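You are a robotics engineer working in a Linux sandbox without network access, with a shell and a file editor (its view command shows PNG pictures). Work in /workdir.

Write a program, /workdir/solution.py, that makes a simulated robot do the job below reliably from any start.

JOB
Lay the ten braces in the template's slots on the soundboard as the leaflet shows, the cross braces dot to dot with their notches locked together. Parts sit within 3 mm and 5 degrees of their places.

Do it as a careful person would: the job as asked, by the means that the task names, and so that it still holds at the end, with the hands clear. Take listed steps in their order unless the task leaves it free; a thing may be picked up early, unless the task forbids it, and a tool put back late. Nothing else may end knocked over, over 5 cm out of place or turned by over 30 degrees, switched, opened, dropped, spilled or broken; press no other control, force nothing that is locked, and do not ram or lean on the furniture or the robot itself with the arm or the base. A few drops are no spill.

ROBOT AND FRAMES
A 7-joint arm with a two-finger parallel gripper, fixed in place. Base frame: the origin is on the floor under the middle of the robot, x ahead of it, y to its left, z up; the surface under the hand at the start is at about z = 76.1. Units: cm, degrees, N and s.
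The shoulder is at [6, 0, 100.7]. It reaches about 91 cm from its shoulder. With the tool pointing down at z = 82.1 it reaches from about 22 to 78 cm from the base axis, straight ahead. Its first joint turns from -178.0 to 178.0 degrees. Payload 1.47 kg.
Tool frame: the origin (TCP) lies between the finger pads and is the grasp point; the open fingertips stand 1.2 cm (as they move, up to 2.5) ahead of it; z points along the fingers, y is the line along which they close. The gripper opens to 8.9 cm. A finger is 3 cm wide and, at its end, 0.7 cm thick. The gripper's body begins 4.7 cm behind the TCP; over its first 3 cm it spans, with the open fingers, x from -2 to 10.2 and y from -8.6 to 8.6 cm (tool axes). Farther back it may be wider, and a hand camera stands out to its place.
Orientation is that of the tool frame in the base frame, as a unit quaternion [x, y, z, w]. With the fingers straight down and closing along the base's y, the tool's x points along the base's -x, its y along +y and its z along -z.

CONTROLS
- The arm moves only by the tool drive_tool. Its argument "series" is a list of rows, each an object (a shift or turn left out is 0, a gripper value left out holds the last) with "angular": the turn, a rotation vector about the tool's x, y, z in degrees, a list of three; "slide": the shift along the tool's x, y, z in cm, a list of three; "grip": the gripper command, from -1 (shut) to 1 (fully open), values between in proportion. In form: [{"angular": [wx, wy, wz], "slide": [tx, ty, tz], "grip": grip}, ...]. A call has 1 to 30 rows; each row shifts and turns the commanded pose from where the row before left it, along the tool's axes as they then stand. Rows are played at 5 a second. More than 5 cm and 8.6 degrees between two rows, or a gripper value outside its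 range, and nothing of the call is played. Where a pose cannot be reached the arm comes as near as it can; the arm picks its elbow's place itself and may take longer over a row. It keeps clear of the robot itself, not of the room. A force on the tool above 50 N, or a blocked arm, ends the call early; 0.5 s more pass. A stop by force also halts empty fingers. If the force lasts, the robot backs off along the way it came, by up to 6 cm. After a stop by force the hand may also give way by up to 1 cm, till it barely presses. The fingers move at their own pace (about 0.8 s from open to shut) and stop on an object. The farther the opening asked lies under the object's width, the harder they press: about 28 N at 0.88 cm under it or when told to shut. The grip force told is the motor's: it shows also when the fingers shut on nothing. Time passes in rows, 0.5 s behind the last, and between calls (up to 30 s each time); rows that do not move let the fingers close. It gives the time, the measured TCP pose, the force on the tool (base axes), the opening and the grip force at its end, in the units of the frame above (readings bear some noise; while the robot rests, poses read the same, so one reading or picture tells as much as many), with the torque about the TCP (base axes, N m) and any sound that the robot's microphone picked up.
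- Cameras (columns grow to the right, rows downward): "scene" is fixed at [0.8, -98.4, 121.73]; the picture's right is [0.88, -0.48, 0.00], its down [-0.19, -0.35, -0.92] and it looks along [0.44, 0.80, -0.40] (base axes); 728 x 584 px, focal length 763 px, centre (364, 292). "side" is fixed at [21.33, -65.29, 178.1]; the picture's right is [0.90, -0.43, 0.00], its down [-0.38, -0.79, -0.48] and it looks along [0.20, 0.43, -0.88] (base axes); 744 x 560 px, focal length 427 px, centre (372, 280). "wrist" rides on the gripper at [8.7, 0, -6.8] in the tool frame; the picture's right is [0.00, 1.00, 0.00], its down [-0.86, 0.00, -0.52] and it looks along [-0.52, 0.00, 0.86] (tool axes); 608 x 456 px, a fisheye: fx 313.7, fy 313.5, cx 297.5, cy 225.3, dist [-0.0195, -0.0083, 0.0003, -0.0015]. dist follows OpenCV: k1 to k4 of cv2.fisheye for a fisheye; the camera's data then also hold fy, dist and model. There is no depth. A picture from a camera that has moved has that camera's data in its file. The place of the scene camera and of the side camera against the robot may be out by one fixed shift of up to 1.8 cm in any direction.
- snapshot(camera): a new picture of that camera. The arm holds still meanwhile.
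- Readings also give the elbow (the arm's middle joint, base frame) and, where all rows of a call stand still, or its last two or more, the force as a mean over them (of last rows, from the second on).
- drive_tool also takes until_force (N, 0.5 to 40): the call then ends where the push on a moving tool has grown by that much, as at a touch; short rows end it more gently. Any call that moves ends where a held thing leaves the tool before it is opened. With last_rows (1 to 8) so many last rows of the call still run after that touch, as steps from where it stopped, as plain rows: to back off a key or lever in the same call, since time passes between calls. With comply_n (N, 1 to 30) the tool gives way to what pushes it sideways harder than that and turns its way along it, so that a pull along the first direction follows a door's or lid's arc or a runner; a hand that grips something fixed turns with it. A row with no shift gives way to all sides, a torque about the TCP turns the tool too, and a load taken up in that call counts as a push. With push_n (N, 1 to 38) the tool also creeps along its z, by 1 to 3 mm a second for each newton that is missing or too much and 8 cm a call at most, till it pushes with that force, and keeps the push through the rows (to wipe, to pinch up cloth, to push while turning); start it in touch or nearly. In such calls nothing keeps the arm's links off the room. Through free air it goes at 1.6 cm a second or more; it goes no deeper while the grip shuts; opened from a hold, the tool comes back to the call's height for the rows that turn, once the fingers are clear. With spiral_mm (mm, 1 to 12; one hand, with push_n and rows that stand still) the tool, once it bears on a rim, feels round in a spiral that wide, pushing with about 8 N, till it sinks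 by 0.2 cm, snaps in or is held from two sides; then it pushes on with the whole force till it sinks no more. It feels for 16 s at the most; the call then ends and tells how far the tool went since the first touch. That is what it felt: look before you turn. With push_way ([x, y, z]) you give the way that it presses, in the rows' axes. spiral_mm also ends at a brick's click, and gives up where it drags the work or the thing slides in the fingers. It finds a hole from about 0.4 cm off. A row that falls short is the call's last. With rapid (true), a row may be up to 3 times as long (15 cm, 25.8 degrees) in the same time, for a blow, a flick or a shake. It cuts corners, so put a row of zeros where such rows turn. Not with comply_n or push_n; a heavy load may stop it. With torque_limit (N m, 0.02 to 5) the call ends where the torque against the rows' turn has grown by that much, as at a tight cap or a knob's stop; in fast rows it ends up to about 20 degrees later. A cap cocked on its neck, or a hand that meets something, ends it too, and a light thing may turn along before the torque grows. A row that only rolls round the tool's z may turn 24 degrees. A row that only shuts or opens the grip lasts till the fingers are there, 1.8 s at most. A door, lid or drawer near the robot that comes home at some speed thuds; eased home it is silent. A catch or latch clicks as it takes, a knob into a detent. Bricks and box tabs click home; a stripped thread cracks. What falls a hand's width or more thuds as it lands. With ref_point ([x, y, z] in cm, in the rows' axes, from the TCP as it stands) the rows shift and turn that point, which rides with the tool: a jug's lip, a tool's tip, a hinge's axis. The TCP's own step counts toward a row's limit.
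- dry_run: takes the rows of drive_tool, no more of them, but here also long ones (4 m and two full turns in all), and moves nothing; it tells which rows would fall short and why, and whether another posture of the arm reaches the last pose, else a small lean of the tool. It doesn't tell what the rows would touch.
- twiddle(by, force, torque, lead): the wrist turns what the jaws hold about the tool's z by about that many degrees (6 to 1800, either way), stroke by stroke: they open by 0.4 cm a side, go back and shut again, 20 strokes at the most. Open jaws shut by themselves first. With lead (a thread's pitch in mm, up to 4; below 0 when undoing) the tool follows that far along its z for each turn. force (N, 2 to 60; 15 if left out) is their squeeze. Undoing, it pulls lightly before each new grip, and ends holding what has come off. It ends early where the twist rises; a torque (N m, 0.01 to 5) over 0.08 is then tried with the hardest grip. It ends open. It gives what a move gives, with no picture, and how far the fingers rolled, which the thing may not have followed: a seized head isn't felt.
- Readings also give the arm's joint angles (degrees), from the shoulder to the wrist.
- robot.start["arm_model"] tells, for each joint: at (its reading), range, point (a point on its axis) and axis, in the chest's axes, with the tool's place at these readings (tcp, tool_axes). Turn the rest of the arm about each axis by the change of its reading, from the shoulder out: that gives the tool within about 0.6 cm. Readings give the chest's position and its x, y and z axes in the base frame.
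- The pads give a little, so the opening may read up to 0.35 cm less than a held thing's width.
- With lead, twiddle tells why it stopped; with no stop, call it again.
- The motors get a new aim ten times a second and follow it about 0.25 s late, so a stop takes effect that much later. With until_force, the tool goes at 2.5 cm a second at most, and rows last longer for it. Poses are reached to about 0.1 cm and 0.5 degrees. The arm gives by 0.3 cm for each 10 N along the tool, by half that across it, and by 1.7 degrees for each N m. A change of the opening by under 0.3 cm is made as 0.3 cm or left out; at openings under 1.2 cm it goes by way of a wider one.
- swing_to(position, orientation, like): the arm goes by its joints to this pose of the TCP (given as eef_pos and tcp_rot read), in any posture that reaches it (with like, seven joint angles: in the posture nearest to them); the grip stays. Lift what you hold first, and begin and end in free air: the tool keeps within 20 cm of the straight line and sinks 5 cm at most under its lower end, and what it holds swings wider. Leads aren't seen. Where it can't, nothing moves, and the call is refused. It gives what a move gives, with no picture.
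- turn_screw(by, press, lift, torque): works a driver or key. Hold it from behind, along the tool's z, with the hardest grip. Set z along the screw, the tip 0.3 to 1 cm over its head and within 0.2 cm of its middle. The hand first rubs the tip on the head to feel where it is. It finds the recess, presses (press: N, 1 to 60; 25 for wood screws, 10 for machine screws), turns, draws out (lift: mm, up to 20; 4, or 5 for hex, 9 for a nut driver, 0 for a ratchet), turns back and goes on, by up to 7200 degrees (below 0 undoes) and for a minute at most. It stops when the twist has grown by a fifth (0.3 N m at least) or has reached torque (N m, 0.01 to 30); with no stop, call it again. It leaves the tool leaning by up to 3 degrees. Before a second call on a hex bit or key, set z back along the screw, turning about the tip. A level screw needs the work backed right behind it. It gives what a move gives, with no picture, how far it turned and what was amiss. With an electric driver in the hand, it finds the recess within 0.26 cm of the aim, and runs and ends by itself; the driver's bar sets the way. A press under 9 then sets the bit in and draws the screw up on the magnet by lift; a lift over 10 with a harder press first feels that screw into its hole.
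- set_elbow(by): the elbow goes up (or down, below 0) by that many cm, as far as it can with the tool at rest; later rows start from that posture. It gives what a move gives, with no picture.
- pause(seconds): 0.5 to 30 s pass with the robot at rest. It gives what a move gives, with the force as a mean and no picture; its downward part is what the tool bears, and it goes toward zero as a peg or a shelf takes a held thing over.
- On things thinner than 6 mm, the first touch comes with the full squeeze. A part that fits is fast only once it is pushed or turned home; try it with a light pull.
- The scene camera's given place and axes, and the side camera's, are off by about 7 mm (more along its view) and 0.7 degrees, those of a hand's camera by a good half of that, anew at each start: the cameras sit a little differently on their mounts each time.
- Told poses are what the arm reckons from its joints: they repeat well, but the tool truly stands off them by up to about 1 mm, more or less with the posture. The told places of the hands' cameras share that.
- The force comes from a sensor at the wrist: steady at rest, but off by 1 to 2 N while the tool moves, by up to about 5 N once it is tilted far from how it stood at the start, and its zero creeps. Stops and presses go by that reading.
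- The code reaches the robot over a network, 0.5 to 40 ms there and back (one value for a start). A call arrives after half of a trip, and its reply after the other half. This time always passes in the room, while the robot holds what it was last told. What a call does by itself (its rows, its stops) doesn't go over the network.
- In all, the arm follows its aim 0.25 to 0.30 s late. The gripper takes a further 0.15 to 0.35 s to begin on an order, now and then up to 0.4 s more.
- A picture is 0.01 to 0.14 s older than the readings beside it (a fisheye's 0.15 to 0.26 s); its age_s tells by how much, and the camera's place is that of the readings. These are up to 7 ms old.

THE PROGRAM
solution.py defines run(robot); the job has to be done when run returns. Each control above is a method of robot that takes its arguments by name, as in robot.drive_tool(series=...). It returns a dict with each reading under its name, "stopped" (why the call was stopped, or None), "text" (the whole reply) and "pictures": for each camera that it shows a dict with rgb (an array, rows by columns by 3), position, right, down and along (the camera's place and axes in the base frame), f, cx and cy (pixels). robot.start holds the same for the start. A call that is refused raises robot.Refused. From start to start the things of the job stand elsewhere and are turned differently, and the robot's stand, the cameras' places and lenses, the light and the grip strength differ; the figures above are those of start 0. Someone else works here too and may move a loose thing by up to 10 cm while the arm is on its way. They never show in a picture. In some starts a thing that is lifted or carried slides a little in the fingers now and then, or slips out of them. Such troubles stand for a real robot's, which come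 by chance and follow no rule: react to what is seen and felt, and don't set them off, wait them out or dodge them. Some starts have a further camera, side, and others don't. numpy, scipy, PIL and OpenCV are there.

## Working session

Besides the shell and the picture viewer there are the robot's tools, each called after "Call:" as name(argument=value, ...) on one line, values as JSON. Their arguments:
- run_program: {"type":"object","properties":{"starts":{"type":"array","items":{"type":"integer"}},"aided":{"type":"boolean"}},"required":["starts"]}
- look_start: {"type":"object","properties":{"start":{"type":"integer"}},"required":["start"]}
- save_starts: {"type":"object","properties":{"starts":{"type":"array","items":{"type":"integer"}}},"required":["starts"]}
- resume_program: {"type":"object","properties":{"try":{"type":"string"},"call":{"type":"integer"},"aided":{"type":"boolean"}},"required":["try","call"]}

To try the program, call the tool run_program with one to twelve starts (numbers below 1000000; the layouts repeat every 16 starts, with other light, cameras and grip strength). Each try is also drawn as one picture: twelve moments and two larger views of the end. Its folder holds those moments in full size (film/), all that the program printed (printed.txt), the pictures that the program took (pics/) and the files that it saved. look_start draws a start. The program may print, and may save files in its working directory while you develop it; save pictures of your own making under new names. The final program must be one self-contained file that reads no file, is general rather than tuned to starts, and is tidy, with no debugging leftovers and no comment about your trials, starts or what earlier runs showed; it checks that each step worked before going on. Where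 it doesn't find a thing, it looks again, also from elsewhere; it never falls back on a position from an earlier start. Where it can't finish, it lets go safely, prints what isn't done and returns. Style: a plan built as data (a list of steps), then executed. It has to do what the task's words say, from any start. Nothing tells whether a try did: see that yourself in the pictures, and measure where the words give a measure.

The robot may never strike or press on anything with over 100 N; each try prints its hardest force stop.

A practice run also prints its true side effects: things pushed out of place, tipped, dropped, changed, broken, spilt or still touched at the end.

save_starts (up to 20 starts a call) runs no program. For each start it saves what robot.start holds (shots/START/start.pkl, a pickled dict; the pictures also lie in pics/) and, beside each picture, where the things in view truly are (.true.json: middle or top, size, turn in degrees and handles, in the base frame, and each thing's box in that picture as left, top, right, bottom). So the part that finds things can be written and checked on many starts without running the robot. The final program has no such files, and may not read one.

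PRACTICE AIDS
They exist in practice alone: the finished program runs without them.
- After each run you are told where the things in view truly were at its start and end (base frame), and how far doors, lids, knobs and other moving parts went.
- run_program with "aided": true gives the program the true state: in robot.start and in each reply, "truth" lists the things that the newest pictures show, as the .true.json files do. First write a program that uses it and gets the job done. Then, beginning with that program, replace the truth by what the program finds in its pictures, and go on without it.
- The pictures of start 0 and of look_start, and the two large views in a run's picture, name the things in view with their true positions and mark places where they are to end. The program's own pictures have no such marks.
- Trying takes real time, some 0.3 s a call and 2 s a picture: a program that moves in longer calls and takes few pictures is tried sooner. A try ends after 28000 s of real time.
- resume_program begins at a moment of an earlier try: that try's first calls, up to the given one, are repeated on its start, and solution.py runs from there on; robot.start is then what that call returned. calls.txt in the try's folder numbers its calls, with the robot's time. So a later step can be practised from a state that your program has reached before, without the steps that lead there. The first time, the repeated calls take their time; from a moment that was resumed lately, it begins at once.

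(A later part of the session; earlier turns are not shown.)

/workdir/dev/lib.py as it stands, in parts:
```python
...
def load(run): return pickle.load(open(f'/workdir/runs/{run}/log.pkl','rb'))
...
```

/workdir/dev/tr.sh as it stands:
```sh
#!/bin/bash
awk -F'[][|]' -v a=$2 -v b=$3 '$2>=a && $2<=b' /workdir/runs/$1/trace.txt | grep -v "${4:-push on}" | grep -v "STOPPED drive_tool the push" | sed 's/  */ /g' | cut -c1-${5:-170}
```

Call:
run_program(starts=[16,17,18,19,20,21,22,23], aided=true)

```text
start 16: the program ran to its end; ended at 505 s after 308 calls; force stops 0; side effects: none; picture: runs/024_start16/film.png
truly, at the start (base frame, cm): red-dotted cross brace middle [46.1, 29.1, 74.8], turned -7.0 degrees; blue-dotted cross brace middle [37.8, 22.1, 74.8], turned 10.0 degrees; long tone bar middle [45.5, 45.5, 74.7], turned 54.0 degrees; short tone bar middle [57.5, -46.6, 74.7], turned -170.0 degrees; wide transverse brace middle [35.1, -35.6, 74.8], turned -7.0 degrees; narrow transverse brace middle [70.9, -33.5, 74.7], turned 26.0 degrees; finger brace middle [40.3, -56.9, 74.7], turned 50.0 degrees; finger brace middle [25.9, -41.3, 74.7], turned 145.0 degrees; finger brace middle [39.9, -50.9, 74.7], turned 95.0 degrees; finger brace middle [30.3, -30.3, 74.7], turned -36.0 degrees
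truly, at the end (base frame, cm): red-dotted cross brace middle [39.3, -4.3, 76.9], turned -45.0 degrees; blue-dotted cross brace middle [43.8, -4.2, 76.9], turned -135.0 degrees; long tone bar middle [42.2, 8.0, 76.9], turned 21.0 degrees; short tone bar middle [37.9, 11.8, 76.8], turned -157.0 degrees; wide transverse brace middle [41.5, -20.2, 76.9], turned 0.0 degrees; narrow transverse brace middle [41.4, -24.4, 76.8], turned -180.0 degrees; finger brace middle [52.7, 0.0, 76.8], turned -15.0 degrees; finger brace middle [30.4, 0.0, 76.8], turned 15.0 degrees; finger brace middle [49.5, -3.1, 76.8], turned 165.0 degrees; finger brace middle [33.5, -3.0, 76.8], turned 15.0 degrees; leaflet middle [75.8, 1.8, 87.3], turned -77.0 degrees
All ten braces sit in their slots.

start 17: the program ran to its end; ended at 476 s after 304 calls; force stops 0; side effects: none; picture: runs/024_start17/film.png
truly, at the start (base frame, cm): red-dotted cross brace middle [12.0, 51.3, 74.8], turned 40.0 degrees; blue-dotted cross brace middle [17.6, 64.5, 74.8], turned 48.0 degrees; long tone bar middle [6.1, 71.6, 74.7], turned -51.0 degrees; short tone bar middle [74.6, 0.1, 74.7], turned -159.0 degrees; wide transverse brace middle [67.6, 23.9, 74.8], turned 54.0 degrees; narrow transverse brace middle [53.2, 0.0, 74.7], turned -13.0 degrees; finger brace middle [78.7, 22.2, 74.7], turned 8.0 degrees; finger brace middle [28.8, 21.5, 74.7], turned 31.0 degrees; finger brace middle [50.8, 10.7, 74.7], turned -155.0 degrees; finger brace middle [34.0, 14.6, 74.7], turned -51.0 degrees
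truly, at the end (base frame, cm): red-dotted cross brace middle [34.1, 35.4, 76.9], turned 0.0 degrees; blue-dotted cross brace middle [37.4, 38.6, 76.9], turned -90.0 degrees; long tone bar middle [27.6, 46.2, 76.8], turned 66.0 degrees; short tone bar middle [21.9, 45.9, 76.8], turned -112.0 degrees; wide transverse brace middle [47.1, 25.7, 76.9], turned 45.0 degrees; narrow transverse brace middle [50.1, 22.6, 76.8], turned 45.0 degrees; finger brace middle [40.8, 47.8, 76.8], turned 30.0 degrees; finger brace middle [29.3, 32.1, 76.8], turned 60.0 degrees; finger brace middle [40.6, 43.4, 76.8], turned -150.0 degrees; finger brace middle [25.0, 32.1, 76.8], turned 60.0 degrees; leaflet middle [60.1, 61.1, 87.3], turned -30.0 degrees
All ten braces sit in their slots.

start 18: the program ran to its end; ended at 504 s after 315 calls; force stops 0; side effects: none; picture: runs/024_start18/film.png
truly, at the start (base frame, cm): red-dotted cross brace middle [50.6, 24.1, 74.8], turned -171.0 degrees; blue-dotted cross brace middle [52.1, 17.7, 74.8], turned -175.0 degrees; long tone bar middle [52.2, 38.8, 74.7], turned 135.0 degrees; short tone bar middle [34.0, -53.6, 74.7], turned 50.0 degrees; wide transverse brace middle [60.4, -40.0, 74.8], turned 157.0 degrees; narrow transverse brace middle [30.4, -41.5, 74.7], turned 154.0 degrees; finger brace middle [46.9, -37.1, 74.7], turned 56.0 degrees; finger brace middle [44.9, -46.4, 74.7], turned -56.0 degrees; finger brace middle [46.4, -62.6, 74.7], turned 165.0 degrees; finger brace middle [52.5, -55.2, 74.7], turned -3.0 degrees
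truly, at the end (base frame, cm): red-dotted cross brace middle [39.2, -9.2, 76.9], turned -45.0 degrees; blue-dotted cross brace middle [43.8, -9.2, 76.9], turned -135.0 degrees; long tone bar middle [42.1, 3.1, 76.8], turned -159.0 degrees; short tone bar middle [37.9, 6.9, 76.8], turned -157.0 degrees; wide transverse brace middle [41.5, -25.2, 76.9], turned -180.0 degrees; narrow transverse brace middle [41.5, -29.4, 76.8], turned 180.0 degrees; finger brace middle [33.5, -8.0, 76.8], turned -164.0 degrees; finger brace middle [30.4, -4.9, 76.8], turned -165.0 degrees; finger brace middle [52.7, -5.0, 76.8], turned 166.0 degrees; finger brace middle [49.4, -7.9, 76.8], turned -15.0 degrees; leaflet middle [75.3, -8.7, 87.3], turned -90.0 degrees
The finger brace: it has slid in the fingers.
All ten braces sit in their slots.

start 19: the program ran to its end; ended at 638 s after 423 calls; force stops 0; side effects: none; picture: runs/024_start19/film.png
truly, at the start (base frame, cm): red-dotted cross brace middle [49.1, 32.2, 74.8], turned -1.0 degrees; blue-dotted cross brace middle [53.4, 39.3, 74.8], turned 6.0 degrees; long tone bar middle [64.5, 52.6, 74.7], turned 96.0 degrees; short tone bar middle [44.4, -29.8, 74.7], turned -164.0 degrees; wide transverse brace middle [66.7, -29.5, 74.8], turned -147.0 degrees; narrow transverse brace middle [48.6, -39.9, 74.7], turned -7.0 degrees; finger brace middle [29.8, -3.0, 74.7], turned -31.0 degrees; finger brace middle [32.4, -21.3, 74.7], turned 107.0 degrees; finger brace middle [68.3, -42.4, 74.7], turned 124.0 degrees; finger brace middle [30.3, -43.4, 74.7], turned 87.0 degrees; leaflet middle [80.3, 1.4, 87.3], turned -79.0 degrees
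truly, at the end (base frame, cm): red-dotted cross brace middle [44.2, 5.8, 76.9], turned -45.0 degrees; blue-dotted cross brace middle [48.8, 5.8, 76.9], turned -135.0 degrees; long tone bar middle [47.1, 18.1, 76.8], turned -159.0 degrees; short tone bar middle [42.8, 21.9, 76.8], turned -157.0 degrees; wide transverse brace middle [46.6, -10.2, 76.9], turned -180.0 degrees; narrow transverse brace middle [46.6, -14.4, 76.8], turned 0.0 degrees; finger brace middle [38.4, 7.0, 76.8], turned 15.0 degrees; finger brace middle [35.5, 10.1, 76.8], turned -165.0 degrees; finger brace middle [54.4, 7.0, 76.8], turned 164.0 degrees; finger brace middle [57.5, 10.0, 76.8], turned 165.0 degrees; leaflet middle [80.3, 1.4, 87.3], turned -79.0 degrees
The finger brace: it has slid in the fingers.
The finger brace: it has slid in the fingers.
The finger brace: it slipped out of the fingers.
The narrow transverse brace: it slipped out of the fingers.
All ten braces sit in their slots.

start 20: the program ran to its end; ended at 873 s after 340 calls; force stops 0; side effects: none; picture: runs/024_start20/film.png
truly, at the start (base frame, cm): red-dotted cross brace middle [24.0, 50.3, 74.8], turned 45.0 degrees; blue-dotted cross brace middle [19.1, 51.8, 74.8], turned 45.0 degrees; long tone bar middle [19.3, 70.9, 74.7], turned -79.0 degrees; short tone bar middle [83.2, 13.4, 74.7], turned -153.0 degrees; wide transverse brace middle [65.4, 10.8, 74.8], turned 40.0 degrees; narrow transverse brace middle [59.8, -3.3, 74.7], turned -51.0 degrees; finger brace middle [36.0, 14.5, 74.7], turned -80.0 degrees; finger brace middle [56.9, -7.7, 74.7], turned 159.0 degrees; finger brace middle [41.6, 6.5, 74.7], turned 153.0 degrees; finger brace middle [82.6, 3.6,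 74.7], turned -55.0 degrees
truly, at the end (base frame, cm): red-dotted cross brace middle [41.3, 28.6, 76.9], turned 0.0 degrees; blue-dotted cross brace middle [32.6, 55.3, 74.8], turned -149.0 degrees; long tone bar middle [19.3, 70.9, 74.7], turned -79.0 degrees; short tone bar middle [83.2, 13.4, 74.7], turned -153.0 degrees; wide transverse brace middle [65.4, 10.8, 74.8], turned 40.0 degrees; narrow transverse brace middle [59.8, -3.3, 74.7], turned -51.0 degrees; finger brace middle [36.0, 14.5, 74.7], turned -80.0 degrees; finger brace middle [56.9, -7.7, 74.7], turned 159.0 degrees; finger brace middle [41.6, 6.5, 74.7], turned 153.0 degrees; finger brace middle [82.6, 3.6, 74.7], turned -55.0 degrees; leaflet middle [67.0, 45.2, 87.3], turned -48.0 degrees
The blue-dotted cross brace: it did not go into its slot.
The blue-dotted cross brace: it did not go into its slot.
The blue-dotted cross brace: it did not go into its slot.
The blue-dotted cross brace: it did not go into its slot.
The blue-dotted cross brace: it did not go into its slot.
The blue-dotted cross brace: it did not go into its slot.
Stopping: the blue-dotted cross brace could not be laid.
Not laid: blue-dotted cross brace, long tone bar, short tone bar, finger brace, finger brace, finger brace, finger brace, wide transverse brace, narrow transverse brace.

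start 21: the program ran to its end; ended at 454 s after 293 calls; force stops 0; side effects: none; picture: runs/024_start21/film.png
truly, at the start (base frame, cm): red-dotted cross brace middle [42.1, 18.2, 74.8], turned -172.0 degrees; blue-dotted cross brace middle [41.0, 24.1, 74.8], turned -3.0 degrees; long tone bar middle [54.3, 35.0, 74.7], turned -36.0 degrees; short tone bar middle [56.1, -57.4, 74.7], turned -120.0 degrees; wide transverse brace middle [49.5, -37.8, 74.8], turned 2.0 degrees; narrow transverse brace middle [66.9, -49.8, 74.7], turned 103.0 degrees; finger brace middle [37.6, -44.4, 74.7], turned -84.0 degrees; finger brace middle [28.2, -45.8, 74.7], turned -88.0 degrees; finger brace middle [41.4, -47.1, 74.7], turned 72.0 degrees; finger brace middle [25.2, -38.8, 74.7], turned 77.0 degrees; leaflet middle [76.8, -18.8, 87.3], turned -84.0 degrees
truly, at the end (base frame, cm): red-dotted cross brace middle [39.2, -9.3, 76.9], turned -45.0 degrees; blue-dotted cross brace middle [43.8, -9.3, 76.9], turned -135.0 degrees; long tone bar middle [42.2, 3.1, 76.8], turned 21.0 degrees; short tone bar middle [37.9, 6.9, 76.8], turned 23.0 degrees; wide transverse brace middle [41.4, -25.2, 76.9], turned 0.0 degrees; narrow transverse brace middle [41.6, -29.4, 76.8], turned 0.0 degrees; finger brace middle [30.4, -4.9, 76.8], turned -165.0 degrees; finger brace middle [49.4, -8.0, 76.8], turned -15.0 degrees; finger brace middle [52.7, -5.0, 76.8], turned 165.0 degrees; finger brace middle [33.4, -8.0, 76.8], turned -165.0 degrees; leaflet middle [76.8, -18.8, 87.3], turned -84.0 degrees
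All ten braces sit in their slots.

start 22: the program ran to its end; ended at 494 s after 289 calls; force stops 0; side effects: none; picture: runs/024_start22/film.png
truly, at the start (base frame, cm): red-dotted cross brace middle [21.6, 62.7, 74.8], turned 40.0 degrees; blue-dotted cross brace middle [16.6, 67.0, 74.8], turned -133.0 degrees; long tone bar middle [4.9, 73.1, 74.7], turned -72.0 degrees; short tone bar middle [76.1, -2.0, 74.7], turned -159.0 degrees; wide transverse brace middle [78.0, 32.3, 74.8], turned -128.0 degrees; narrow transverse brace middle [69.9, 14.5, 74.7], turned 41.0 degrees; finger brace middle [31.0, 24.3, 74.7], turned -72.0 degrees; finger brace middle [56.5, 16.4, 74.7], turned -153.0 degrees; finger brace middle [53.3, 2.8, 74.7], turned -59.0 degrees; finger brace middle [67.0, 29.5, 74.7], turned -123.0 degrees
truly, at the end (base frame, cm): red-dotted cross brace middle [37.7, 38.9, 76.9], turned 0.0 degrees; blue-dotted cross brace middle [41.0, 42.1, 76.9], turned -90.0 degrees; long tone bar middle [31.1, 49.7, 76.8], turned -114.0 degrees; short tone bar middle [25.4, 49.2, 76.8], turned -111.0 degrees; wide transverse brace middle [50.6, 29.2, 76.9], turned 45.0 degrees; narrow transverse brace middle [53.6, 26.2, 76.8], turned 45.0 degrees; finger brace middle [32.8, 35.7, 76.8], turned -121.0 degrees; finger brace middle [28.5, 35.7, 76.8], turned -120.0 degrees; finger brace middle [44.1, 51.3, 76.8], turned 30.0 degrees; finger brace middle [44.3, 47.1, 76.8], turned -150.0 degrees; leaflet middle [68.5, 62.6, 87.3], turned -41.0 degrees
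All ten braces sit in their slots.

start 23: the program ran to its end; ended at 702 s after 352 calls; force stops 0; side effects: none; picture: runs/024_start23/film.png
truly, at the start (base frame, cm): red-dotted cross brace middle [40.5, 35.0, 74.8], turned 0.0 degrees; blue-dotted cross brace middle [42.6, 31.8, 74.8], turned 178.0 degrees; long tone bar middle [40.9, 44.5, 74.7], turned 170.0 degrees; short tone bar middle [64.0, -36.7, 74.7], turned -128.0 degrees; wide transverse brace middle [37.9, -46.3, 74.8], turned -172.0 degrees; narrow transverse brace middle [38.1, -25.8, 74.7], turned -4.0 degrees; finger brace middle [29.1, -31.9, 74.7], turned -78.0 degrees; finger brace middle [50.2, -28.8, 74.7], turned -132.0 degrees; finger brace middle [47.1, -21.8, 74.7], turned 9.0 degrees; finger brace middle [26.8, -23.8, 74.7], turned 31.0 degrees; leaflet middle [71.1, 16.0, 87.3], turned -86.0 degrees
truly, at the end (base frame, cm): red-dotted cross brace middle [39.2, 5.8, 76.9], turned -45.0 degrees; blue-dotted cross brace middle [43.7, 5.7, 76.9], turned -135.0 degrees; long tone bar middle [42.1, 18.1, 76.8], turned -159.0 degrees; short tone bar middle [37.8, 21.9, 76.8], turned -157.0 degrees; wide transverse brace middle [41.4, -10.2, 76.9], turned 180.0 degrees; narrow transverse brace middle [41.5, -14.4, 76.8], turned 0.0 degrees; finger brace middle [49.5, 7.0, 76.8], turned -14.0 degrees; finger brace middle [52.6, 10.0, 76.8], turned 164.0 degrees; finger brace middle [33.6, 7.0, 76.8], turned 15.0 degrees; finger brace middle [30.3, 10.0, 76.8], turned 15.0 degrees; leaflet middle [71.1, 16.0, 87.3], turned -86.0 degrees
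The finger brace: it did not go into its slot.
All ten braces sit in their slots.
```

```bash
cd /workdir; grep -n "=====" runs/024_start20/trace.txt; dev/tr.sh 024_start20 20 130 | head -110
```

```text
14:[21|7] ===== red-dotted cross brace 32.2
37:[50|16] ===== blue-dotted cross brace 73.1
[21|7] room [58.275 43.812 73.972] 44.72585678100586 [41.929 62.28 ] 2 (array([59.965, 38.9 , 73.972]), np.float64(-48.28284306763968))
[21|7] sightings 0 (24.0,50.2,45 L29.2) (19.1,51.7,45 L29.2b) (19.5,70.9,101 L19.1) (35.7,15.9,105 L3.3c)
[21|7] sightings 3 (65.7,10.4,-140 L20.3) (59.5,-2.9,128 L14.4) (83.1,13.0,-154 L14.3) (56.7,-7.4,154 L4.7) (36.1,14.7,99 L4.8) (82.3,4.0,126 L4.8c)
[21|7] sightings 8 (65.9,10.5,-140 L20.2) (40.6,7.3,110 L2.6c)
[21|7] sightings 9 (36.1,14.8,100 L4.8)
[21|7] sightings 8 (36.1,14.7,100 L4.8) (41.2,6.9,153 L4.0c)
[21|7] sightings 8 (83.2,13.1,-153 L14.3) (82.4,3.9,125 L4.9)
[21|7] sightings 7 (24.2,50.3,45 L29.4r) (19.2,51.8,45 L29.4b) (19.5,70.8,101 L19.0)
[21|7] sightings 6 (65.5,10.8,-140 L20.4) (83.2,13.3,-153 L14.3) (42.0,6.3,155 L5.2) (82.7,3.6,125 L4.9)
[21|7] ===== red-dotted cross brace 32.2
[21|7] grasp 0.05 True [ 0. 0. -3.22 0. 0. 0. ] [ 0. 0. -0.] [ 70.182 28.507 0. 113.185 0.008 38.307 25.075]
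[25|8] identify red-dotted cross brace True [24.022 50.318 73.973] 45.07 {back:1.00 dot:1.00 side:1.00}
[25|8] grasp 0.05 True [ 0. 0. -3.22 0. 0. 0. ] [-0. 0. 0.] [ 70.326 28.427 0. 113.318 0.008 38.255 25.255]
[28|9] identify red-dotted cross brace True [24.111 50.307 73.974] 45.05 {back:1.00 dot:1.00 side:1.00}
[30|9] closed None 0.82 [ 0.037 0.033 -0.026 0. 0. 0.02 ] [0.0, 0.1, 0.3]
[31|10] held [ 0.026 -0.012 0. 0. -0. -0.018] {dot:1.00 side:0.98}
[36|11] board seen [-0.068 0.018 -0.007 -0.163 -0.248 -0.12 ] 537 0.94
[39|12] same [ 0. -0.005 -0. 0. 0. -0.001] {dot:1.00 side:0.98}
[39|12] board seen [-0.069 -0.005 -0.005 -0.214 -0.249 -0.141] 865 0.95
[39|12] hover error [ 0.019 0.017 0.958 -0.047 0.051 0.228]
[41|13] same [ 0. -0.003 -0. 0. 0. -0. ] {dot:1.00 side:0.98}
[41|13] board seen [-0.064 0.012 -0.019 -0.198 -0.235 -0.145] 854 0.95
[41|13] hover error [-0.074 -0.01 0.872 -0.014 0.045 -0.276]
[43|14] same [ 0. -0.001 -0. 0. 0. -0. ] {dot:1.00 side:0.98}
[43|14] board seen [-0.061 0.024 0. -0.193 -0.227 -0.151] 868 0.94
[43|14] hover error [ 0.029 0.018 0.97 -0.017 0.036 0.222]
[45|15] same [ 0. -0.001 -0. 0. 0. -0. ] {dot:1.00 side:0.98}
[45|15] board seen [-0.083 0.011 -0.014 -0.2 -0.185 -0.131] 860 0.94
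[45|15] hover error [0.023 0.013 0.857 0.004 0.08 0.208]
[46|15] DOWN red-dotted cross brace 0 [ 0.085 -0.029 -0.029 0.459 0. -0.39 ] [0.0, -0.2, 1.1]
[50|16] board seen [-0.035 -0.023 -0.026 -0.078 -0.259 -0.065] 571 0.92
[50|16] seated [ 0.005 0.001 0.019 0. 0. -0.214] {back:1.00 dot:1.00 side:1.00}
[50|16] ===== blue-dotted cross brace 73.1
[50|16] grasp 0.06 True [ 0. 0. -3.22 0. 0. 0. ] [0. 0. 0.] [ 75.726 28.508 0. 113.184 0.008 38.308 30.742]
[54|17] identify blue-dotted cross brace True [19.155 51.848 73.973] 44.92 {back:1.00 dot:1.00 side:1.00}
[54|17] grasp 0.06 True [ 0. 0. -3.22 0. 0. 0. ] [-0. -0. -0.] [ 75.795 28.495 0. 113.204 0.008 38.301 30.872]
[57|18] identify blue-dotted cross brace True [19.218 51.801 73.974] 44.92 {back:1.00 dot:1.00 side:1.00}
[59|18] closed None 0.82 [ 0.008 -0.005 0.004 -0.106 -0.044 -0.106] [0.0, -0.1, 0.2]
[60|19] held [ 0.029 -0.028 0. 0. -0. -0.085] {dot:1.00 side:1.00}
[66|20] board seen [-0.034 0.06 -0.014 -0.23 -0.171 -0.011] 351 0.91
[69|21] same [ 0.001 0.007 -0. -0. 0. 0.001] {dot:0.75 side:0.84}
[69|21] board seen [-0.038 0.067 0.018 -0.22 -0.184 -0.042] 597 0.93
[69|21] hover error [-0.028 -0.075 1.921 0.235 -0.139 0.007]
[71|22] same [ 0.001 0.005 -0. -0. 0. 0.001] {dot:0.75 side:0.95}
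[71|22] board seen [-0.026 0.084 0.004 -0.153 -0.18 -0.005] 595 0.94
[71|22] hover error [ 0.038 0.083 1.949 0.294 -0.077 -0.023]
[73|23] same [ 0.001 0.004 -0. -0. 0. 0. ] {dot:0.88 side:1.00}
[73|23] board seen [-0.041 0.074 0.001 -0.211 -0.178 -0.015] 581 0.93
[73|23] hover error [ 0. 0. 1.857 -0.329 0.262 -0.016]
[74|23] DOWN blue-dotted cross brace 0 [-0.042 -0.019 0.231 -0.406 0.405 -0.076] [-0.2, 0.3, 0.7]
[75|23] STOPPED drive_tool stopped in row 2: it sank and bears again, or is held from two sides; the commanded pose is now the measured one
[75|23] spiral [ 0.045 -0.028 0.201 0.323 0.649 -0.481] [0.0, 0.0, 0.4]
[76|23] spiral [-0.088 0.006 0.201 0.403 1.054 -0.967] [-0.1, -3.8, 6.8]
[79|24] same [ 0.001 0.004 -0. -0. 0. 0.001] {dot:1.00 side:1.00}
[79|24] board seen [-0.037 0.082 -0.018 -0.172 -0.18 -0.005] 592 0.93
[79|24] hover error [-0.287 -0.258 1.673 -0.045 -0.187 0.265]
[81|25] same [ 0.001 0.002 -0. -0. 0. 0. ] {dot:1.00 side:1.00}
[81|25] board seen [-0.035 0.075 -0.003 -0.201 -0.161 -0.005] 591 0.93
[81|25] hover error [ 0.031 0.031 1.908 -0.062 -0.202 0.289]
[83|26] same [ 0.001 0. -0. -0. 0. 0. ] {dot:1.00 side:1.00}
[83|26] board seen [-0.035 0.078 -0.005 -0.212 -0.158 -0.016] 589 0.93
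[83|26] hover error [ 0.031 0.032 1.898 -0.079 -0.215 0.299]
[85|27] same [ 0.001 0. -0. -0. 0. 0. ] {dot:1.00 side:1.00}
[85|27] board seen [-0.034 0.072 -0.007 -0.176 -0.173 -0.016] 596 0.92
[85|27] hover error [-0.009 -0.031 1.89 0.191 0.132 -0.437]
[86|27] DOWN blue-dotted cross brace 0 [ 0.049 -0.001 1.359 0.161 0.325 -0.642] [0.2, -0.3, 0.2]
[87|27] STOPPED drive_tool stopped in row 2: it sank and bears again, or is held from two sides; the commanded pose is now the measured one
[87|27] spiral [ 0.118 0.01 0.559 -0.001 0.163 -0.318] [-0.2, -0.1, 0.6]
[88|27] STOPPED drive_tool stopped in row 2: it sank and bears again, or is held from two sides; the commanded pose is now the measured one
[88|27] spiral [-0.122 0.06 0.569 -0.001 0.163 -0.318] [-0.5, -0.3, 0.0]
[89|27] TROUBLE it did not go into its slot
[89|27] set down [32.743 55.628 73.972] -150.5680821221849
[95|27] set [-0.03 0.02 -0.33 -0.164 -0.281 -0.032]
[97|27] grasp 0.8 True [ 0. 0. -3.22 0. 0. 0. ] [0. 0. 0.] [ 64.337 41.889 0. 90.068 0.005 48.043 -145.097]
[102|28] identify blue-dotted cross brace True [32.784 55.726 73.973] -150.33 {back:1.00 dot:1.00 side:1.00}
[102|28] grasp 0.81 True [ 0. 0. -3.22 0. 0. 0. ] [ 0. 0. -0.] [ 64.342 42.082 0. 89.726 0.005 48.192 -145.333]
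[105|29] identify blue-dotted cross brace True [32.767 55.683 73.974] -150.36 {back:0.00 dot:1.00 side:1.00}
[107|29] closed None 0.82 [-0.017 -0.036 0.024 -0.029 0.111 0.208] [-0.1, 0.1, 0.3]
[108|30] held [-0.006 -0.011 0. -0. -0. 0.008] {dot:1.00 side:1.00}
[115|31] board seen [-0.028 0.06 0.01 -0.217 -0.165 -0.024] 345 0.92
[118|32] same [ 0. -0.003 -0. 0. 0. -0. ] {dot:1.00 side:0.97}
[118|32] board seen [-0.032 0.081 -0.016 -0.167 -0.147 -0.003] 583 0.94
[118|32] hover error [ 0.026 -0.031 1.941 -0.038 -0.131 0.256]
[120|33] same [ 0. -0.002 -0. 0. 0. -0. ] {dot:1.00 side:0.98}
[120|33] board seen [-0.047 0.053 -0.008 -0.228 -0.162 -0.057] 575 0.93
[120|33] hover error [-0.008 -0.021 1.84 0.327 0.407 -0.18 ]
[121|33] DOWN blue-dotted cross brace 0 [ 0.101 0.089 0.652 0.324 0.648 -0.309] [-0.1, -0.2, 1.1]
[122|33] spiral [ 0.166 0.026 0.542 0.081 0.729 -0.877] [-1.4, 2.5, 5.1]
[123|33] spiral [ 0.181 0.07 0.552 0.324 0.648 -2.983] [-0.1, 4.2, 4.0]
[126|34] same [-0.002 -0. 0. 0. -0. -0. ] {dot:1.00 side:1.00}
[126|34] board seen [-0.043 0.086 -0.007 -0.208 -0.183 -0.035] 561 0.94
[126|34] hover error [0.237 0.081 1.649 0.091 0.14 0.716]
[128|35] same [-0.002 -0.001 0. 0. -0. -0. ] {dot:1.00 side:1.00}
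[128|35] board seen [-0.033 0.064 -0.021 -0.199 -0.157 -0.012] 578 0.93
[128|35] hover error [ 0.078 -0.063 1.846 -0.294 -0.42 0.165]
[130|36] same [-0.002 -0. 0. 0. -0. -0. ] {dot:1.00 side:0.98}
[130|36] board seen [-0.025 0.061 -0.022 -0.211 -0.152 -0.021] 581 0.94
[130|36] hover error [-0.086 0.037 1.974 0.093 0.155 0.19 ]
```

```bash
cd /workdir; python3 dev/bias.py 024; cat dev/bias.py; for s in 16 17 18 19 20 21 22 23; do echo "$s: $(grep -c DOWN runs/024_start$s/trace.txt) downs, $(grep -c spiral runs/024_start$s/trace.txt) spirals"; done
```

```text
024
 red-dotted first 7/8 seen-after minus reckoned [-0.039  0.061  0.025] [0.04  0.034 0.098] held [ 0.003 -0.051 -0.068] [0.023 0.018 0.094]
 blue-dotted first 4/20 seen-after minus reckoned [-0.045  0.048 -0.084] [0.053 0.047 0.139] held [-0.002 -0.031 -0.067] [0.022 0.022 0.062]
 long     first 6/7 seen-after minus reckoned [-0.012  0.058 -0.116] [0.049 0.039 0.122] held [ 0.015 -0.065 -0.031] [0.023 0.012 0.118]
 short    first 3/7 seen-after minus reckoned [-0.07   0.048  0.022] [0.063 0.046 0.153] held [-0.008 -0.063 -0.071] [0.031 0.017 0.084]
 finger   first 4/30 seen-after minus reckoned [-0.138  0.066 -0.11 ] [0.089 0.053 0.514] held [-0.023 -0.055 -0.003] [0.034 0.013 0.032]
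 wide     first 6/8 seen-after minus reckoned [-0.084  0.052  0.006] [0.04  0.034 0.124] held [-0.016 -0.063 -0.062] [0.023 0.012 0.151]
 narrow   first 3/7 seen-after minus reckoned [-0.128  0.191 -0.069] [0.1   0.059 0.32 ] held [-0.02  -0.062 -0.02 ] [0.082 0.012 0.086]
import re,glob,sys,numpy as np,collections
np.set_printoptions(suppress=True,linewidth=200,precision=3)
def vec(l): return np.array([float(x) for x in l.split('[')[2].split(']')[0].split()])
for p in sys.argv[1:]:
    R=collections.defaultdict(list); n=collections.Counter(); ok=collections.Counter(); H=collections.defaultdict(list)
    for d in sorted(glob.glob(f'/workdir/runs/{p}_start*')):
        for l in open(d+'/trace.txt'):
            if '] held' in l: h=vec(l)
            if '] DOWN' in l:
                k=l.split()[2]; last=vec(l)
                if ' 0 [' in l: n[k]+=1; ok[k]+=last[2]<0.15; H[k].append(h)
            if '] seated' in l: R[k].append((vec(l)-last)[[0,1,5]])
    print(p)
    for k in R: print(f' {k:8s} first {ok[k]}/{n[k]} seen-after minus reckoned',np.mean(R[k],0),np.std(R[k],0),'held',np.mean(H[k],0)[[0,1,5]],np.std(H[k],0)[[0,1,5]])
16: 10 downs, 6 spirals
17: 10 downs, 4 spirals
18: 10 downs, 5 spirals
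19: 10 downs, 6 spirals
20: 13 downs, 24 spirals
21: 10 downs, 3 spirals
22: 10 downs, 7 spirals
23: 14 downs, 18 spirals
```

```bash
cd /workdir; grep -E "DOWN|spiral \[|\] held|seated" runs/024_start20/trace.txt | sed 's/  */ /g' | cut -c1-140 | tail -42; echo; grep -E "=====|DOWN|spiral \[|\] held|seated" runs/024_start23/trace.txt | sed 's/  */ /g' | cut -c1-140 | sed -n '18,70p'; cat dev/lib.py
```

```text
[60|19] held [ 0.029 -0.028 0. 0. -0. -0.085] {dot:1.00 side:1.00}
[74|23] DOWN blue-dotted cross brace 0 [-0.042 -0.019 0.231 -0.406 0.405 -0.076] [-0.2, 0.3, 0.7]
[75|23] spiral [ 0.045 -0.028 0.201 0.323 0.649 -0.481] [0.0, 0.0, 0.4]
[76|23] spiral [-0.088 0.006 0.201 0.403 1.054 -0.967] [-0.1, -3.8, 6.8]
[86|27] DOWN blue-dotted cross brace 0 [ 0.049 -0.001 1.359 0.161 0.325 -0.642] [0.2, -0.3, 0.2]
[87|27] spiral [ 0.118 0.01 0.559 -0.001 0.163 -0.318] [-0.2, -0.1, 0.6]
[88|27] spiral [-0.122 0.06 0.569 -0.001 0.163 -0.318] [-0.5, -0.3, 0.0]
[108|30] held [-0.006 -0.011 0. -0. -0. 0.008] {dot:1.00 side:1.00}
[121|33] DOWN blue-dotted cross brace 0 [ 0.101 0.089 0.652 0.324 0.648 -0.309] [-0.1, -0.2, 1.1]
[122|33] spiral [ 0.166 0.026 0.542 0.081 0.729 -0.877] [-1.4, 2.5, 5.1]
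[123|33] spiral [ 0.181 0.07 0.552 0.324 0.648 -2.983] [-0.1, 4.2, 4.0]
[133|37] DOWN blue-dotted cross brace 0 [ 0.128 0.044 0.533 0.081 0.405 -0.392] [-0.2, 0.1, 0.9]
[134|37] spiral [ 0.109 -0.033 0.424 -0.405 0.567 0.257] [3.0, -1.9, 4.9]
[135|37] spiral [-0.115 0.029 0.275 -1.621 0.647 0.095] [-1.9, 0.8, 4.9]
[156|40] held [ 0.018 -0.013 0.001 0. -0. -0.051] {dot:1.00 side:1.00}
[173|45] DOWN blue-dotted cross brace 0 [ 0.12 -0.039 0.561 -0.243 0.243 0.118] [0.0, -0.1, 0.7]
[174|45] spiral [ 0.134 -0.046 0.521 0.162 0. -0.611] [1.6, 0.1, 3.9]
[175|45] spiral [ 0.108 0.055 0.511 -0.001 0.81 -0.935] [-0.9, 1.4, 4.7]
[185|49] DOWN blue-dotted cross brace 0 [ 0.106 0.069 0.492 0.081 -0.243 -0.287] [-0.2, -1.9, 0.8]
[186|49] spiral [ 0.119 -0.018 0.502 -0.568 0.404 -2.394] [-0.9, -0.9, 5.3]
[187|49] spiral [ 0.097 -0.026 0.502 -0.891 0.08 -1.584] [-0.1, -0.3, 3.8]
[209|52] held [-0.009 -0.013 0. 0. -0. -0.034] {dot:1.00 side:1.00}
[226|57] DOWN blue-dotted cross brace 0 [-0.019 0.048 1.362 -0.081 0.081 0.053] [-0.7, 0.1, 0.2]
[227|57] spiral [ 0.123 -0.004 0.502 0.404 0.405 -0.028] [1.6, 1.7, 4.9]
[228|57] spiral [ 0.104 0.042 0.492 0.08 0.729 -3.673] [-0.2, 4.2, 4.5]
[238|61] DOWN blue-dotted cross brace 0 [ 0.065 0.096 1.262 0.243 0.081 -0.271] [-0.3, -0.1, 0.2]
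[239|61] spiral [ 0.087 -0.054 0.382 0.243 0.406 0.377] [3.2, 2.2, 4.8]
[240|61] spiral [ 0.085 0.097 0.372 -0.081 0.081 1.188] [-0.5, 0.8, 1.4]
[261|64] held [ 0.016 -0.018 0.001 -0. -0. -0.095] {dot:1.00 side:0.98}
[274|67] DOWN blue-dotted cross brace 0 [ 0.069 0.037 0.582 -0.001 0.486 -0.168] [-0.2, 0.0, 0.7]
[275|67] spiral [ 0.112 0.101 0.492 0.08 0.243 -0.816] [-0.1, -2.3, 3.5]
[276|67] spiral [ 0.136 -0.073 0.482 0. -0.162 -1.303] [-0.2, -0.4, 2.2]
[286|71] DOWN blue-dotted cross brace 0 [ 0.165 0.002 0.482 0.323 0.325 -0.005] [-0.3, -1.0, 0.7]
[287|71] spiral [ 0.114 0.104 0.482 -0.001 0.162 -1.787] [-1.5, -0.8, 4.2]
[288|71] spiral [ 0.094 0.205 0.462 -0.163 0.162 -1.705] [-3.1, -5.7, 6.6]
[309|74] held [-0.042 -0.015 0. -0. -0. -0.101] {dot:1.00 side:1.00}
[320|76] DOWN blue-dotted cross brace 0 [ 0.124 0.022 0.522 0.081 0.243 -0.337] [-0.4, -0.3, 0.8]
[321|76] spiral [ 0.078 -0.016 0.462 0.486 0.001 0.474] [3.4, -3.5, 5.8]
[322|76] spiral [ 0.069 -0.011 0.413 -0.325 0.324 -0.661] [-0.6, -0.9, 1.5]
[326|77] DOWN blue-dotted cross brace 0 [ 0.069 0.036 0.473 0.161 0.486 -0.175] [-0.2, -0.5, 1.1]
[327|77] spiral [ 0.096 -0.03 0.404 0.242 0.892 0.15 ] [2.6, 1.2, 4.2]
[328|77] spiral [ 0.061 0.076 0.353 -0.891 -0.245 -0.175] [-1.6, -0.8, 7.1]

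[109|31] ===== short tone bar 224.4
[123|35] held [-0.046 -0.072 0. 0. -0. -0.073] {front:1.00 side:1.00}
[133|37] DOWN short tone bar 0 [ 0.026 -0.084 0.41 0.178 -0.27 -0.171] [0.4, 0.2, 0.6]
[134|37] spiral [-0.227 -0.05 -0.079 -0.158 -0.201 0.076] [0.2, -4.4, 8.1]
[138|38] seated [-0.136 0.044 -0.001 -0. -0. -0.08 ] {back:1.00 front:1.00 side:1.00}
[138|38] ===== finger brace 282.9
[148|41] held [-0.074 -0.073 -0. 0. 0. 0.001] {foot:1.00 front:1.00 side:1.00}
[157|43] DOWN finger brace 0 [ 0.024 -0.118 0.471 0.015 0.114 -0.012] [0.4, 0.3, 0.8]
[158|43] spiral [-0.089 -0.141 -0.019 0.045 0.341 -0.14 ] [-0.1, 0.7, 1.1]
[162|44] seated [-0.006 -0.034 0.008 0. 0. -0.218] {back:1.00 foot:0.00 front:1.00 side:1.00}
[162|44] ===== finger brace 321.0
[172|47] held [-0.101 -0.072 -0. -0. 0. -0.021] {foot:1.00 front:1.00 side:1.00}
[181|49] DOWN finger brace 0 [ 0.019 -0.17 0.411 -0.084 0.242 0.194] [0.3, 0.0, 0.9]
[182|49] spiral [-0.292 -0.084 -0.028 -0.796 0.104 0.08 ] [1.1, 0.1, 1.0]
[186|50] seated [-0.162 0.048 0.004 0. 0. 0.015] {back:1.00 foot:0.00 front:1.00 side:1.00}
[186|50] ===== finger brace 358.9
[196|53] held [ 0.031 -0.051 0. 0. -0. 0.019] {foot:1.00 front:1.00 side:1.00}
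[207|56] DOWN finger brace 0 [-0.03 -0.067 0.182 -0.197 -0.257 0.335] [0.5, 0.1, 0.8]
[208|56] spiral [ 0.081 -0.094 0.181 -0.084 -0.242 0.093] [-0.2, 1.2, 5.7]
[209|56] spiral [-0.124 0. 0.162 -0.538 -0.302 -0.021] [0.2, 0.1, 0.6]
[217|59] DOWN finger brace 0 [ 0.09 -0.048 0.203 -0.099 -0.129 -0.021] [0.3, 0.0, 1.1]
[218|59] spiral [-0.038 -0.048 0.163 -0.197 -0.257 0.335] [-0.1, -0.1, 1.2]
[219|59] spiral [ 0.073 -0.115 0.163 0.855 -0.349 0.335] [0.8, -0.6, 4.8]
[238|62] held [-0.035 -0.073 -0. 0. 0. 0.003] {foot:1.00 front:1.00 side:1.00}
[247|64] DOWN finger brace 0 [ 0.084 -0.079 0.18 0.114 0.015 0.11 ] [0.3, 0.1, 0.7]
[248|64] spiral [-0.107 -0.144 0.161 1.453 -0.501 0.223] [0.9, 0.5, 1.2]
[249|64] spiral [ 0.008 -0.1 0.131 1.37 -0.744 0.905] [1.3, 3.7, 4.7]
[253|65] seated [-0.039 -0.007 0.01 -0. 0. 1.15 ] {back:1.00 foot:0.00 front:1.00 side:1.00}
[253|65] ===== finger brace 520.6
[263|68] held [-0.029 -0.067 -0. -0. 0. -0.019] {foot:0.20 front:1.00 side:1.00}
[272|70] DOWN finger brace 0 [ 0.03 -0.121 0.421 0.06 -0.455 -0.039] [0.3, 0.1, 0.6]
[273|70] spiral [-0.084 -0.119 0.013 -1.128 0.66 -0.736] [-0.2, -0.7, 1.3]
[277|71] seated [-0.016 -0.007 0.01 0. 0. -1.081] {back:1.00 foot:0.00 front:1.00 side:1.00}
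[277|71] ===== wide transverse brace 563.9
[287|74] held [-0.007 -0.07 0. -0. -0. 0.084] {front:1.00 side:1.00}
[300|78] DOWN wide transverse brace 0 [-0.02 -0.026 0.459 0.115 0.344 -0.22 ] [0.4, -0.1, 0.7]
[301|78] spiral [-0.143 -0.048 0.186 0.917 0.229 -0.335] [1.7, 0.4, 5.5]
[302|78] spiral [-0.134 0.048 0.187 1.604 1.145 -2.511] [-4.5, -1.9, 6.5]
[308|80] DOWN wide transverse brace 0 [ 0.012 -0.066 0.367 0.115 -0.229 0.008] [0.5, 0.0, 0.7]
[309|80] spiral [-0.05 -0.013 0.15 -0.458 0.344 0.237] [0.3, -0.3, 0.1]
[310|80] spiral [-0.122 -0.067 0.135 -1.489 0.001 -0.45 ] [0.5, -0.4, 0.5]
[314|81] seated [-0.14 0.013 0.023 -0. 0. -0.259] {back:1.00 front:1.00 side:1.00}
[314|81] ===== narrow transverse brace 656.4
[324|84] held [-0.054 -0.069 0. -0. -0. -0.016] {foot:1.00 front:1.00 side:1.00}
[335|87] DOWN narrow transverse brace 0 [-0.037 -0.079 -0.004 0.115 0.115 0.139] [0.5, 0.1, 0.3]
[339|88] seated [-0.048 0.042 0.009 0. 0. -0.063] {back:0.00 front:1.00 side:1.00}
import glob,pickle,json,sys,time
from PIL import Image
for _f in sorted(glob.glob('/workdir/dev/parts/*.py')):
    exec(compile(open(_f).read(),_f,'exec'))
np.set_printoptions(suppress=True,linewidth=200,precision=3)
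def load(run): return pickle.load(open(f'/workdir/runs/{run}/log.pkl','rb'))
def truth(i):
    return json.load(open(f'/workdir/shots/{i%16}/pics/000_side.true.json'))['things']
def draw(view,pts,ok=None,k=2,im=None):
    if im is None: im=cv2.resize(np.clip(view.rgb,0,255).astype(np.uint8),None,fx=k,fy=k,interpolation=cv2.INTER_CUBIC)
    for j,p in enumerate(view.pixels(pts)):
        cv2.circle(im,(int((p[0]+.5)*k),int((p[1]+.5)*k)),1,(0,255,0) if ok is None or ok[j] else (255,0,255),-1)
    return im
def sheet(ims,n,path='/tmp/a.png',scale=1):
    ims=list(ims); h=max(i.shape[0] for i in ims); w=max(i.shape[1] for i in ims)
    ims=[np.pad(i if i.ndim==3 else np.dstack([i]*3),((0,h-i.shape[0]),(0,w-i.shape[1]),(0,0))) for i in ims]
    while len(ims)%n: ims.append(np.zeros_like(ims[0]))
    g=np.vstack([np.hstack(ims[i:i+n]) for i in range(0,len(ims),n)]).astype(np.uint8)
    if scale!=1: g=cv2.resize(g,None,fx=scale,fy=scale,interpolation=cv2.INTER_AREA)
    Image.fromarray(g).save(path)
def trace(*a): print(*a)

def gap_at(L,i):
    while not (isinstance(L[i][2],dict) and 'finger_gap' in L[i][2]): i-=1
    return L[i][2]['finger_gap']
def LV(L,i,me=np.zeros(6)):
    return View(L[i][2]['pictures']['wrist'],gap_at(L,i),np.array(me,float))
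def im8(v): return np.clip(v.rgb,0,255).astype(np.uint8)
import re
def setup(run):
    l=[x for x in open(f'/workdir/runs/{run}/trace.txt') if '] board [' in x][-1]
    n=[float(x) for x in re.findall(r'-?\d+\.\d*(?:e-?\d+)?',l.split('board')[1])]
    return load(run),level(*n[:4]),np.array(n[4:10])
def room_of(run):
    L,B,me=setup(run)
    views=[View(L[0][2]['pictures']['wrist'],8.88,me)]+[LV(L,i,me) for i in range(1,22) if L[i][0]=='snapshot']
    return L,B,me,map_room(views,B),views
def show_sight(v,B,room,seated=(),k=1):
    im=cv2.resize(im8(v),None,fx=k,fy=k).copy()
    S=sight_braces(v,B,room,list(seated))
    for s in S:
        p=(v.pixels(s.line(8))*k).astype(np.int32); cv2.polylines(im,[p],False,(255,0,255) if s.cut else (255,0,0),1)
        cv2.putText(im,f"{s.length:.0f}",tuple(int(x) for x in p[0]),0,0.4,(255,255,0),1)
    return im,S
```

```bash
cd /workdir; python3 - <<'E'
import pickle
L=pickle.load(open('runs/024_start20/log.pkl','rb'))
for i in (50,73,74,79):
    n,k,r=L[i]; print(i,n,list(r.keys()))
    for t in r.get('truth',[])[:3]: print('   ',t)
E
```

```text
50 snapshot ['stopped', 'text', 'taken', 'truth', 'pictures']
    {'name': 'red-dotted cross brace', 'centre': [41.4, 28.3, 76.9], 'size': [29.5, 0.8, 1.6], 'yaw': 0.0, 'tilt': 0, 'foot_top_z': [76.1, 77.7]}
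    {'name': 'blue-dotted cross brace', 'centre': [19.1, 51.8, 74.8], 'size': [29.5, 0.8, 1.6], 'yaw': 45.0, 'tilt': 0, 'foot_top_z': [74.0, 75.6]}
    {'name': 'long tone bar', 'centre': [19.3, 70.9, 74.7], 'size': [19.1, 0.7, 1.4], 'yaw': -79.0, 'tilt': 0, 'foot_top_z': [74.0, 75.4]}
73 snapshot ['stopped', 'text', 'taken', 'truth', 'pictures']
    {'name': 'red-dotted cross brace', 'centre': [41.4, 28.3, 76.9], 'size': [29.5, 0.8, 1.6], 'yaw': 0.0, 'tilt': 0, 'foot_top_z': [76.1, 77.7]}
    {'name': 'blue-dotted cross brace', 'centre': [44.5, 31.5, 78.5], 'size': [29.5, 0.8, 1.6], 'yaw': -90.0, 'tilt': 1, 'foot_top_z': [77.7, 79.4]}
    {'name': 'long tone bar', 'centre': [19.3, 70.9, 74.7], 'size': [19.1, 0.7, 1.4], 'yaw': -79.0, 'tilt': 0, 'foot_top_z': [74.0, 75.4]}
74 drive_tool ['stopped', 'text', 'time_s', 'eef_pos', 'tcp_rot', 'ft_force', 'wrist_torque', 'finger_gap', 'finger_force', 'joint angles', 'elbow', "joints allow a turn about the tool's z of", 'chest position', 'chest axes', 'stopped in row 20', 'truth', 'pictures']
    {'name': 'red-dotted cross brace', 'centre': [41.3, 28.3, 76.9], 'size': [29.5, 0.8, 1.6], 'yaw': 0.0, 'tilt': 0, 'foot_top_z': [76.1, 77.7]}
    {'name': 'blue-dotted cross brace', 'centre': [44.5, 31.6, 76.9], 'size': [29.5, 0.8, 1.6], 'yaw': -90.0, 'tilt': 1, 'foot_top_z': [76.1, 77.7]}
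    {'name': 'long tone bar', 'centre': [19.3, 70.9, 74.7], 'size': [19.1, 0.7, 1.4], 'yaw': -79.0, 'tilt': 0, 'foot_top_z': [74.0, 75.4]}
79 snapshot ['stopped', 'text', 'taken', 'truth', 'pictures']
    {'name': 'red-dotted cross brace', 'centre': [41.2, 28.6, 76.9], 'size': [29.5, 0.8, 1.6], 'yaw': 0.0, 'tilt': 42, 'foot_top_z': [76.0, 77.7]}
    {'name': 'blue-dotted cross brace', 'centre': [44.3, 31.7, 78.4], 'size': [29.5, 0.8, 1.6], 'yaw': -90.0, 'tilt': 1, 'foot_top_z': [77.3, 79.4]}
    {'name': 'long tone bar', 'centre': [19.3, 70.9, 74.7], 'size': [19.1, 0.7, 1.4], 'yaw': -79.0, 'tilt': 0, 'foot_top_z': [74.0, 75.4]}
```

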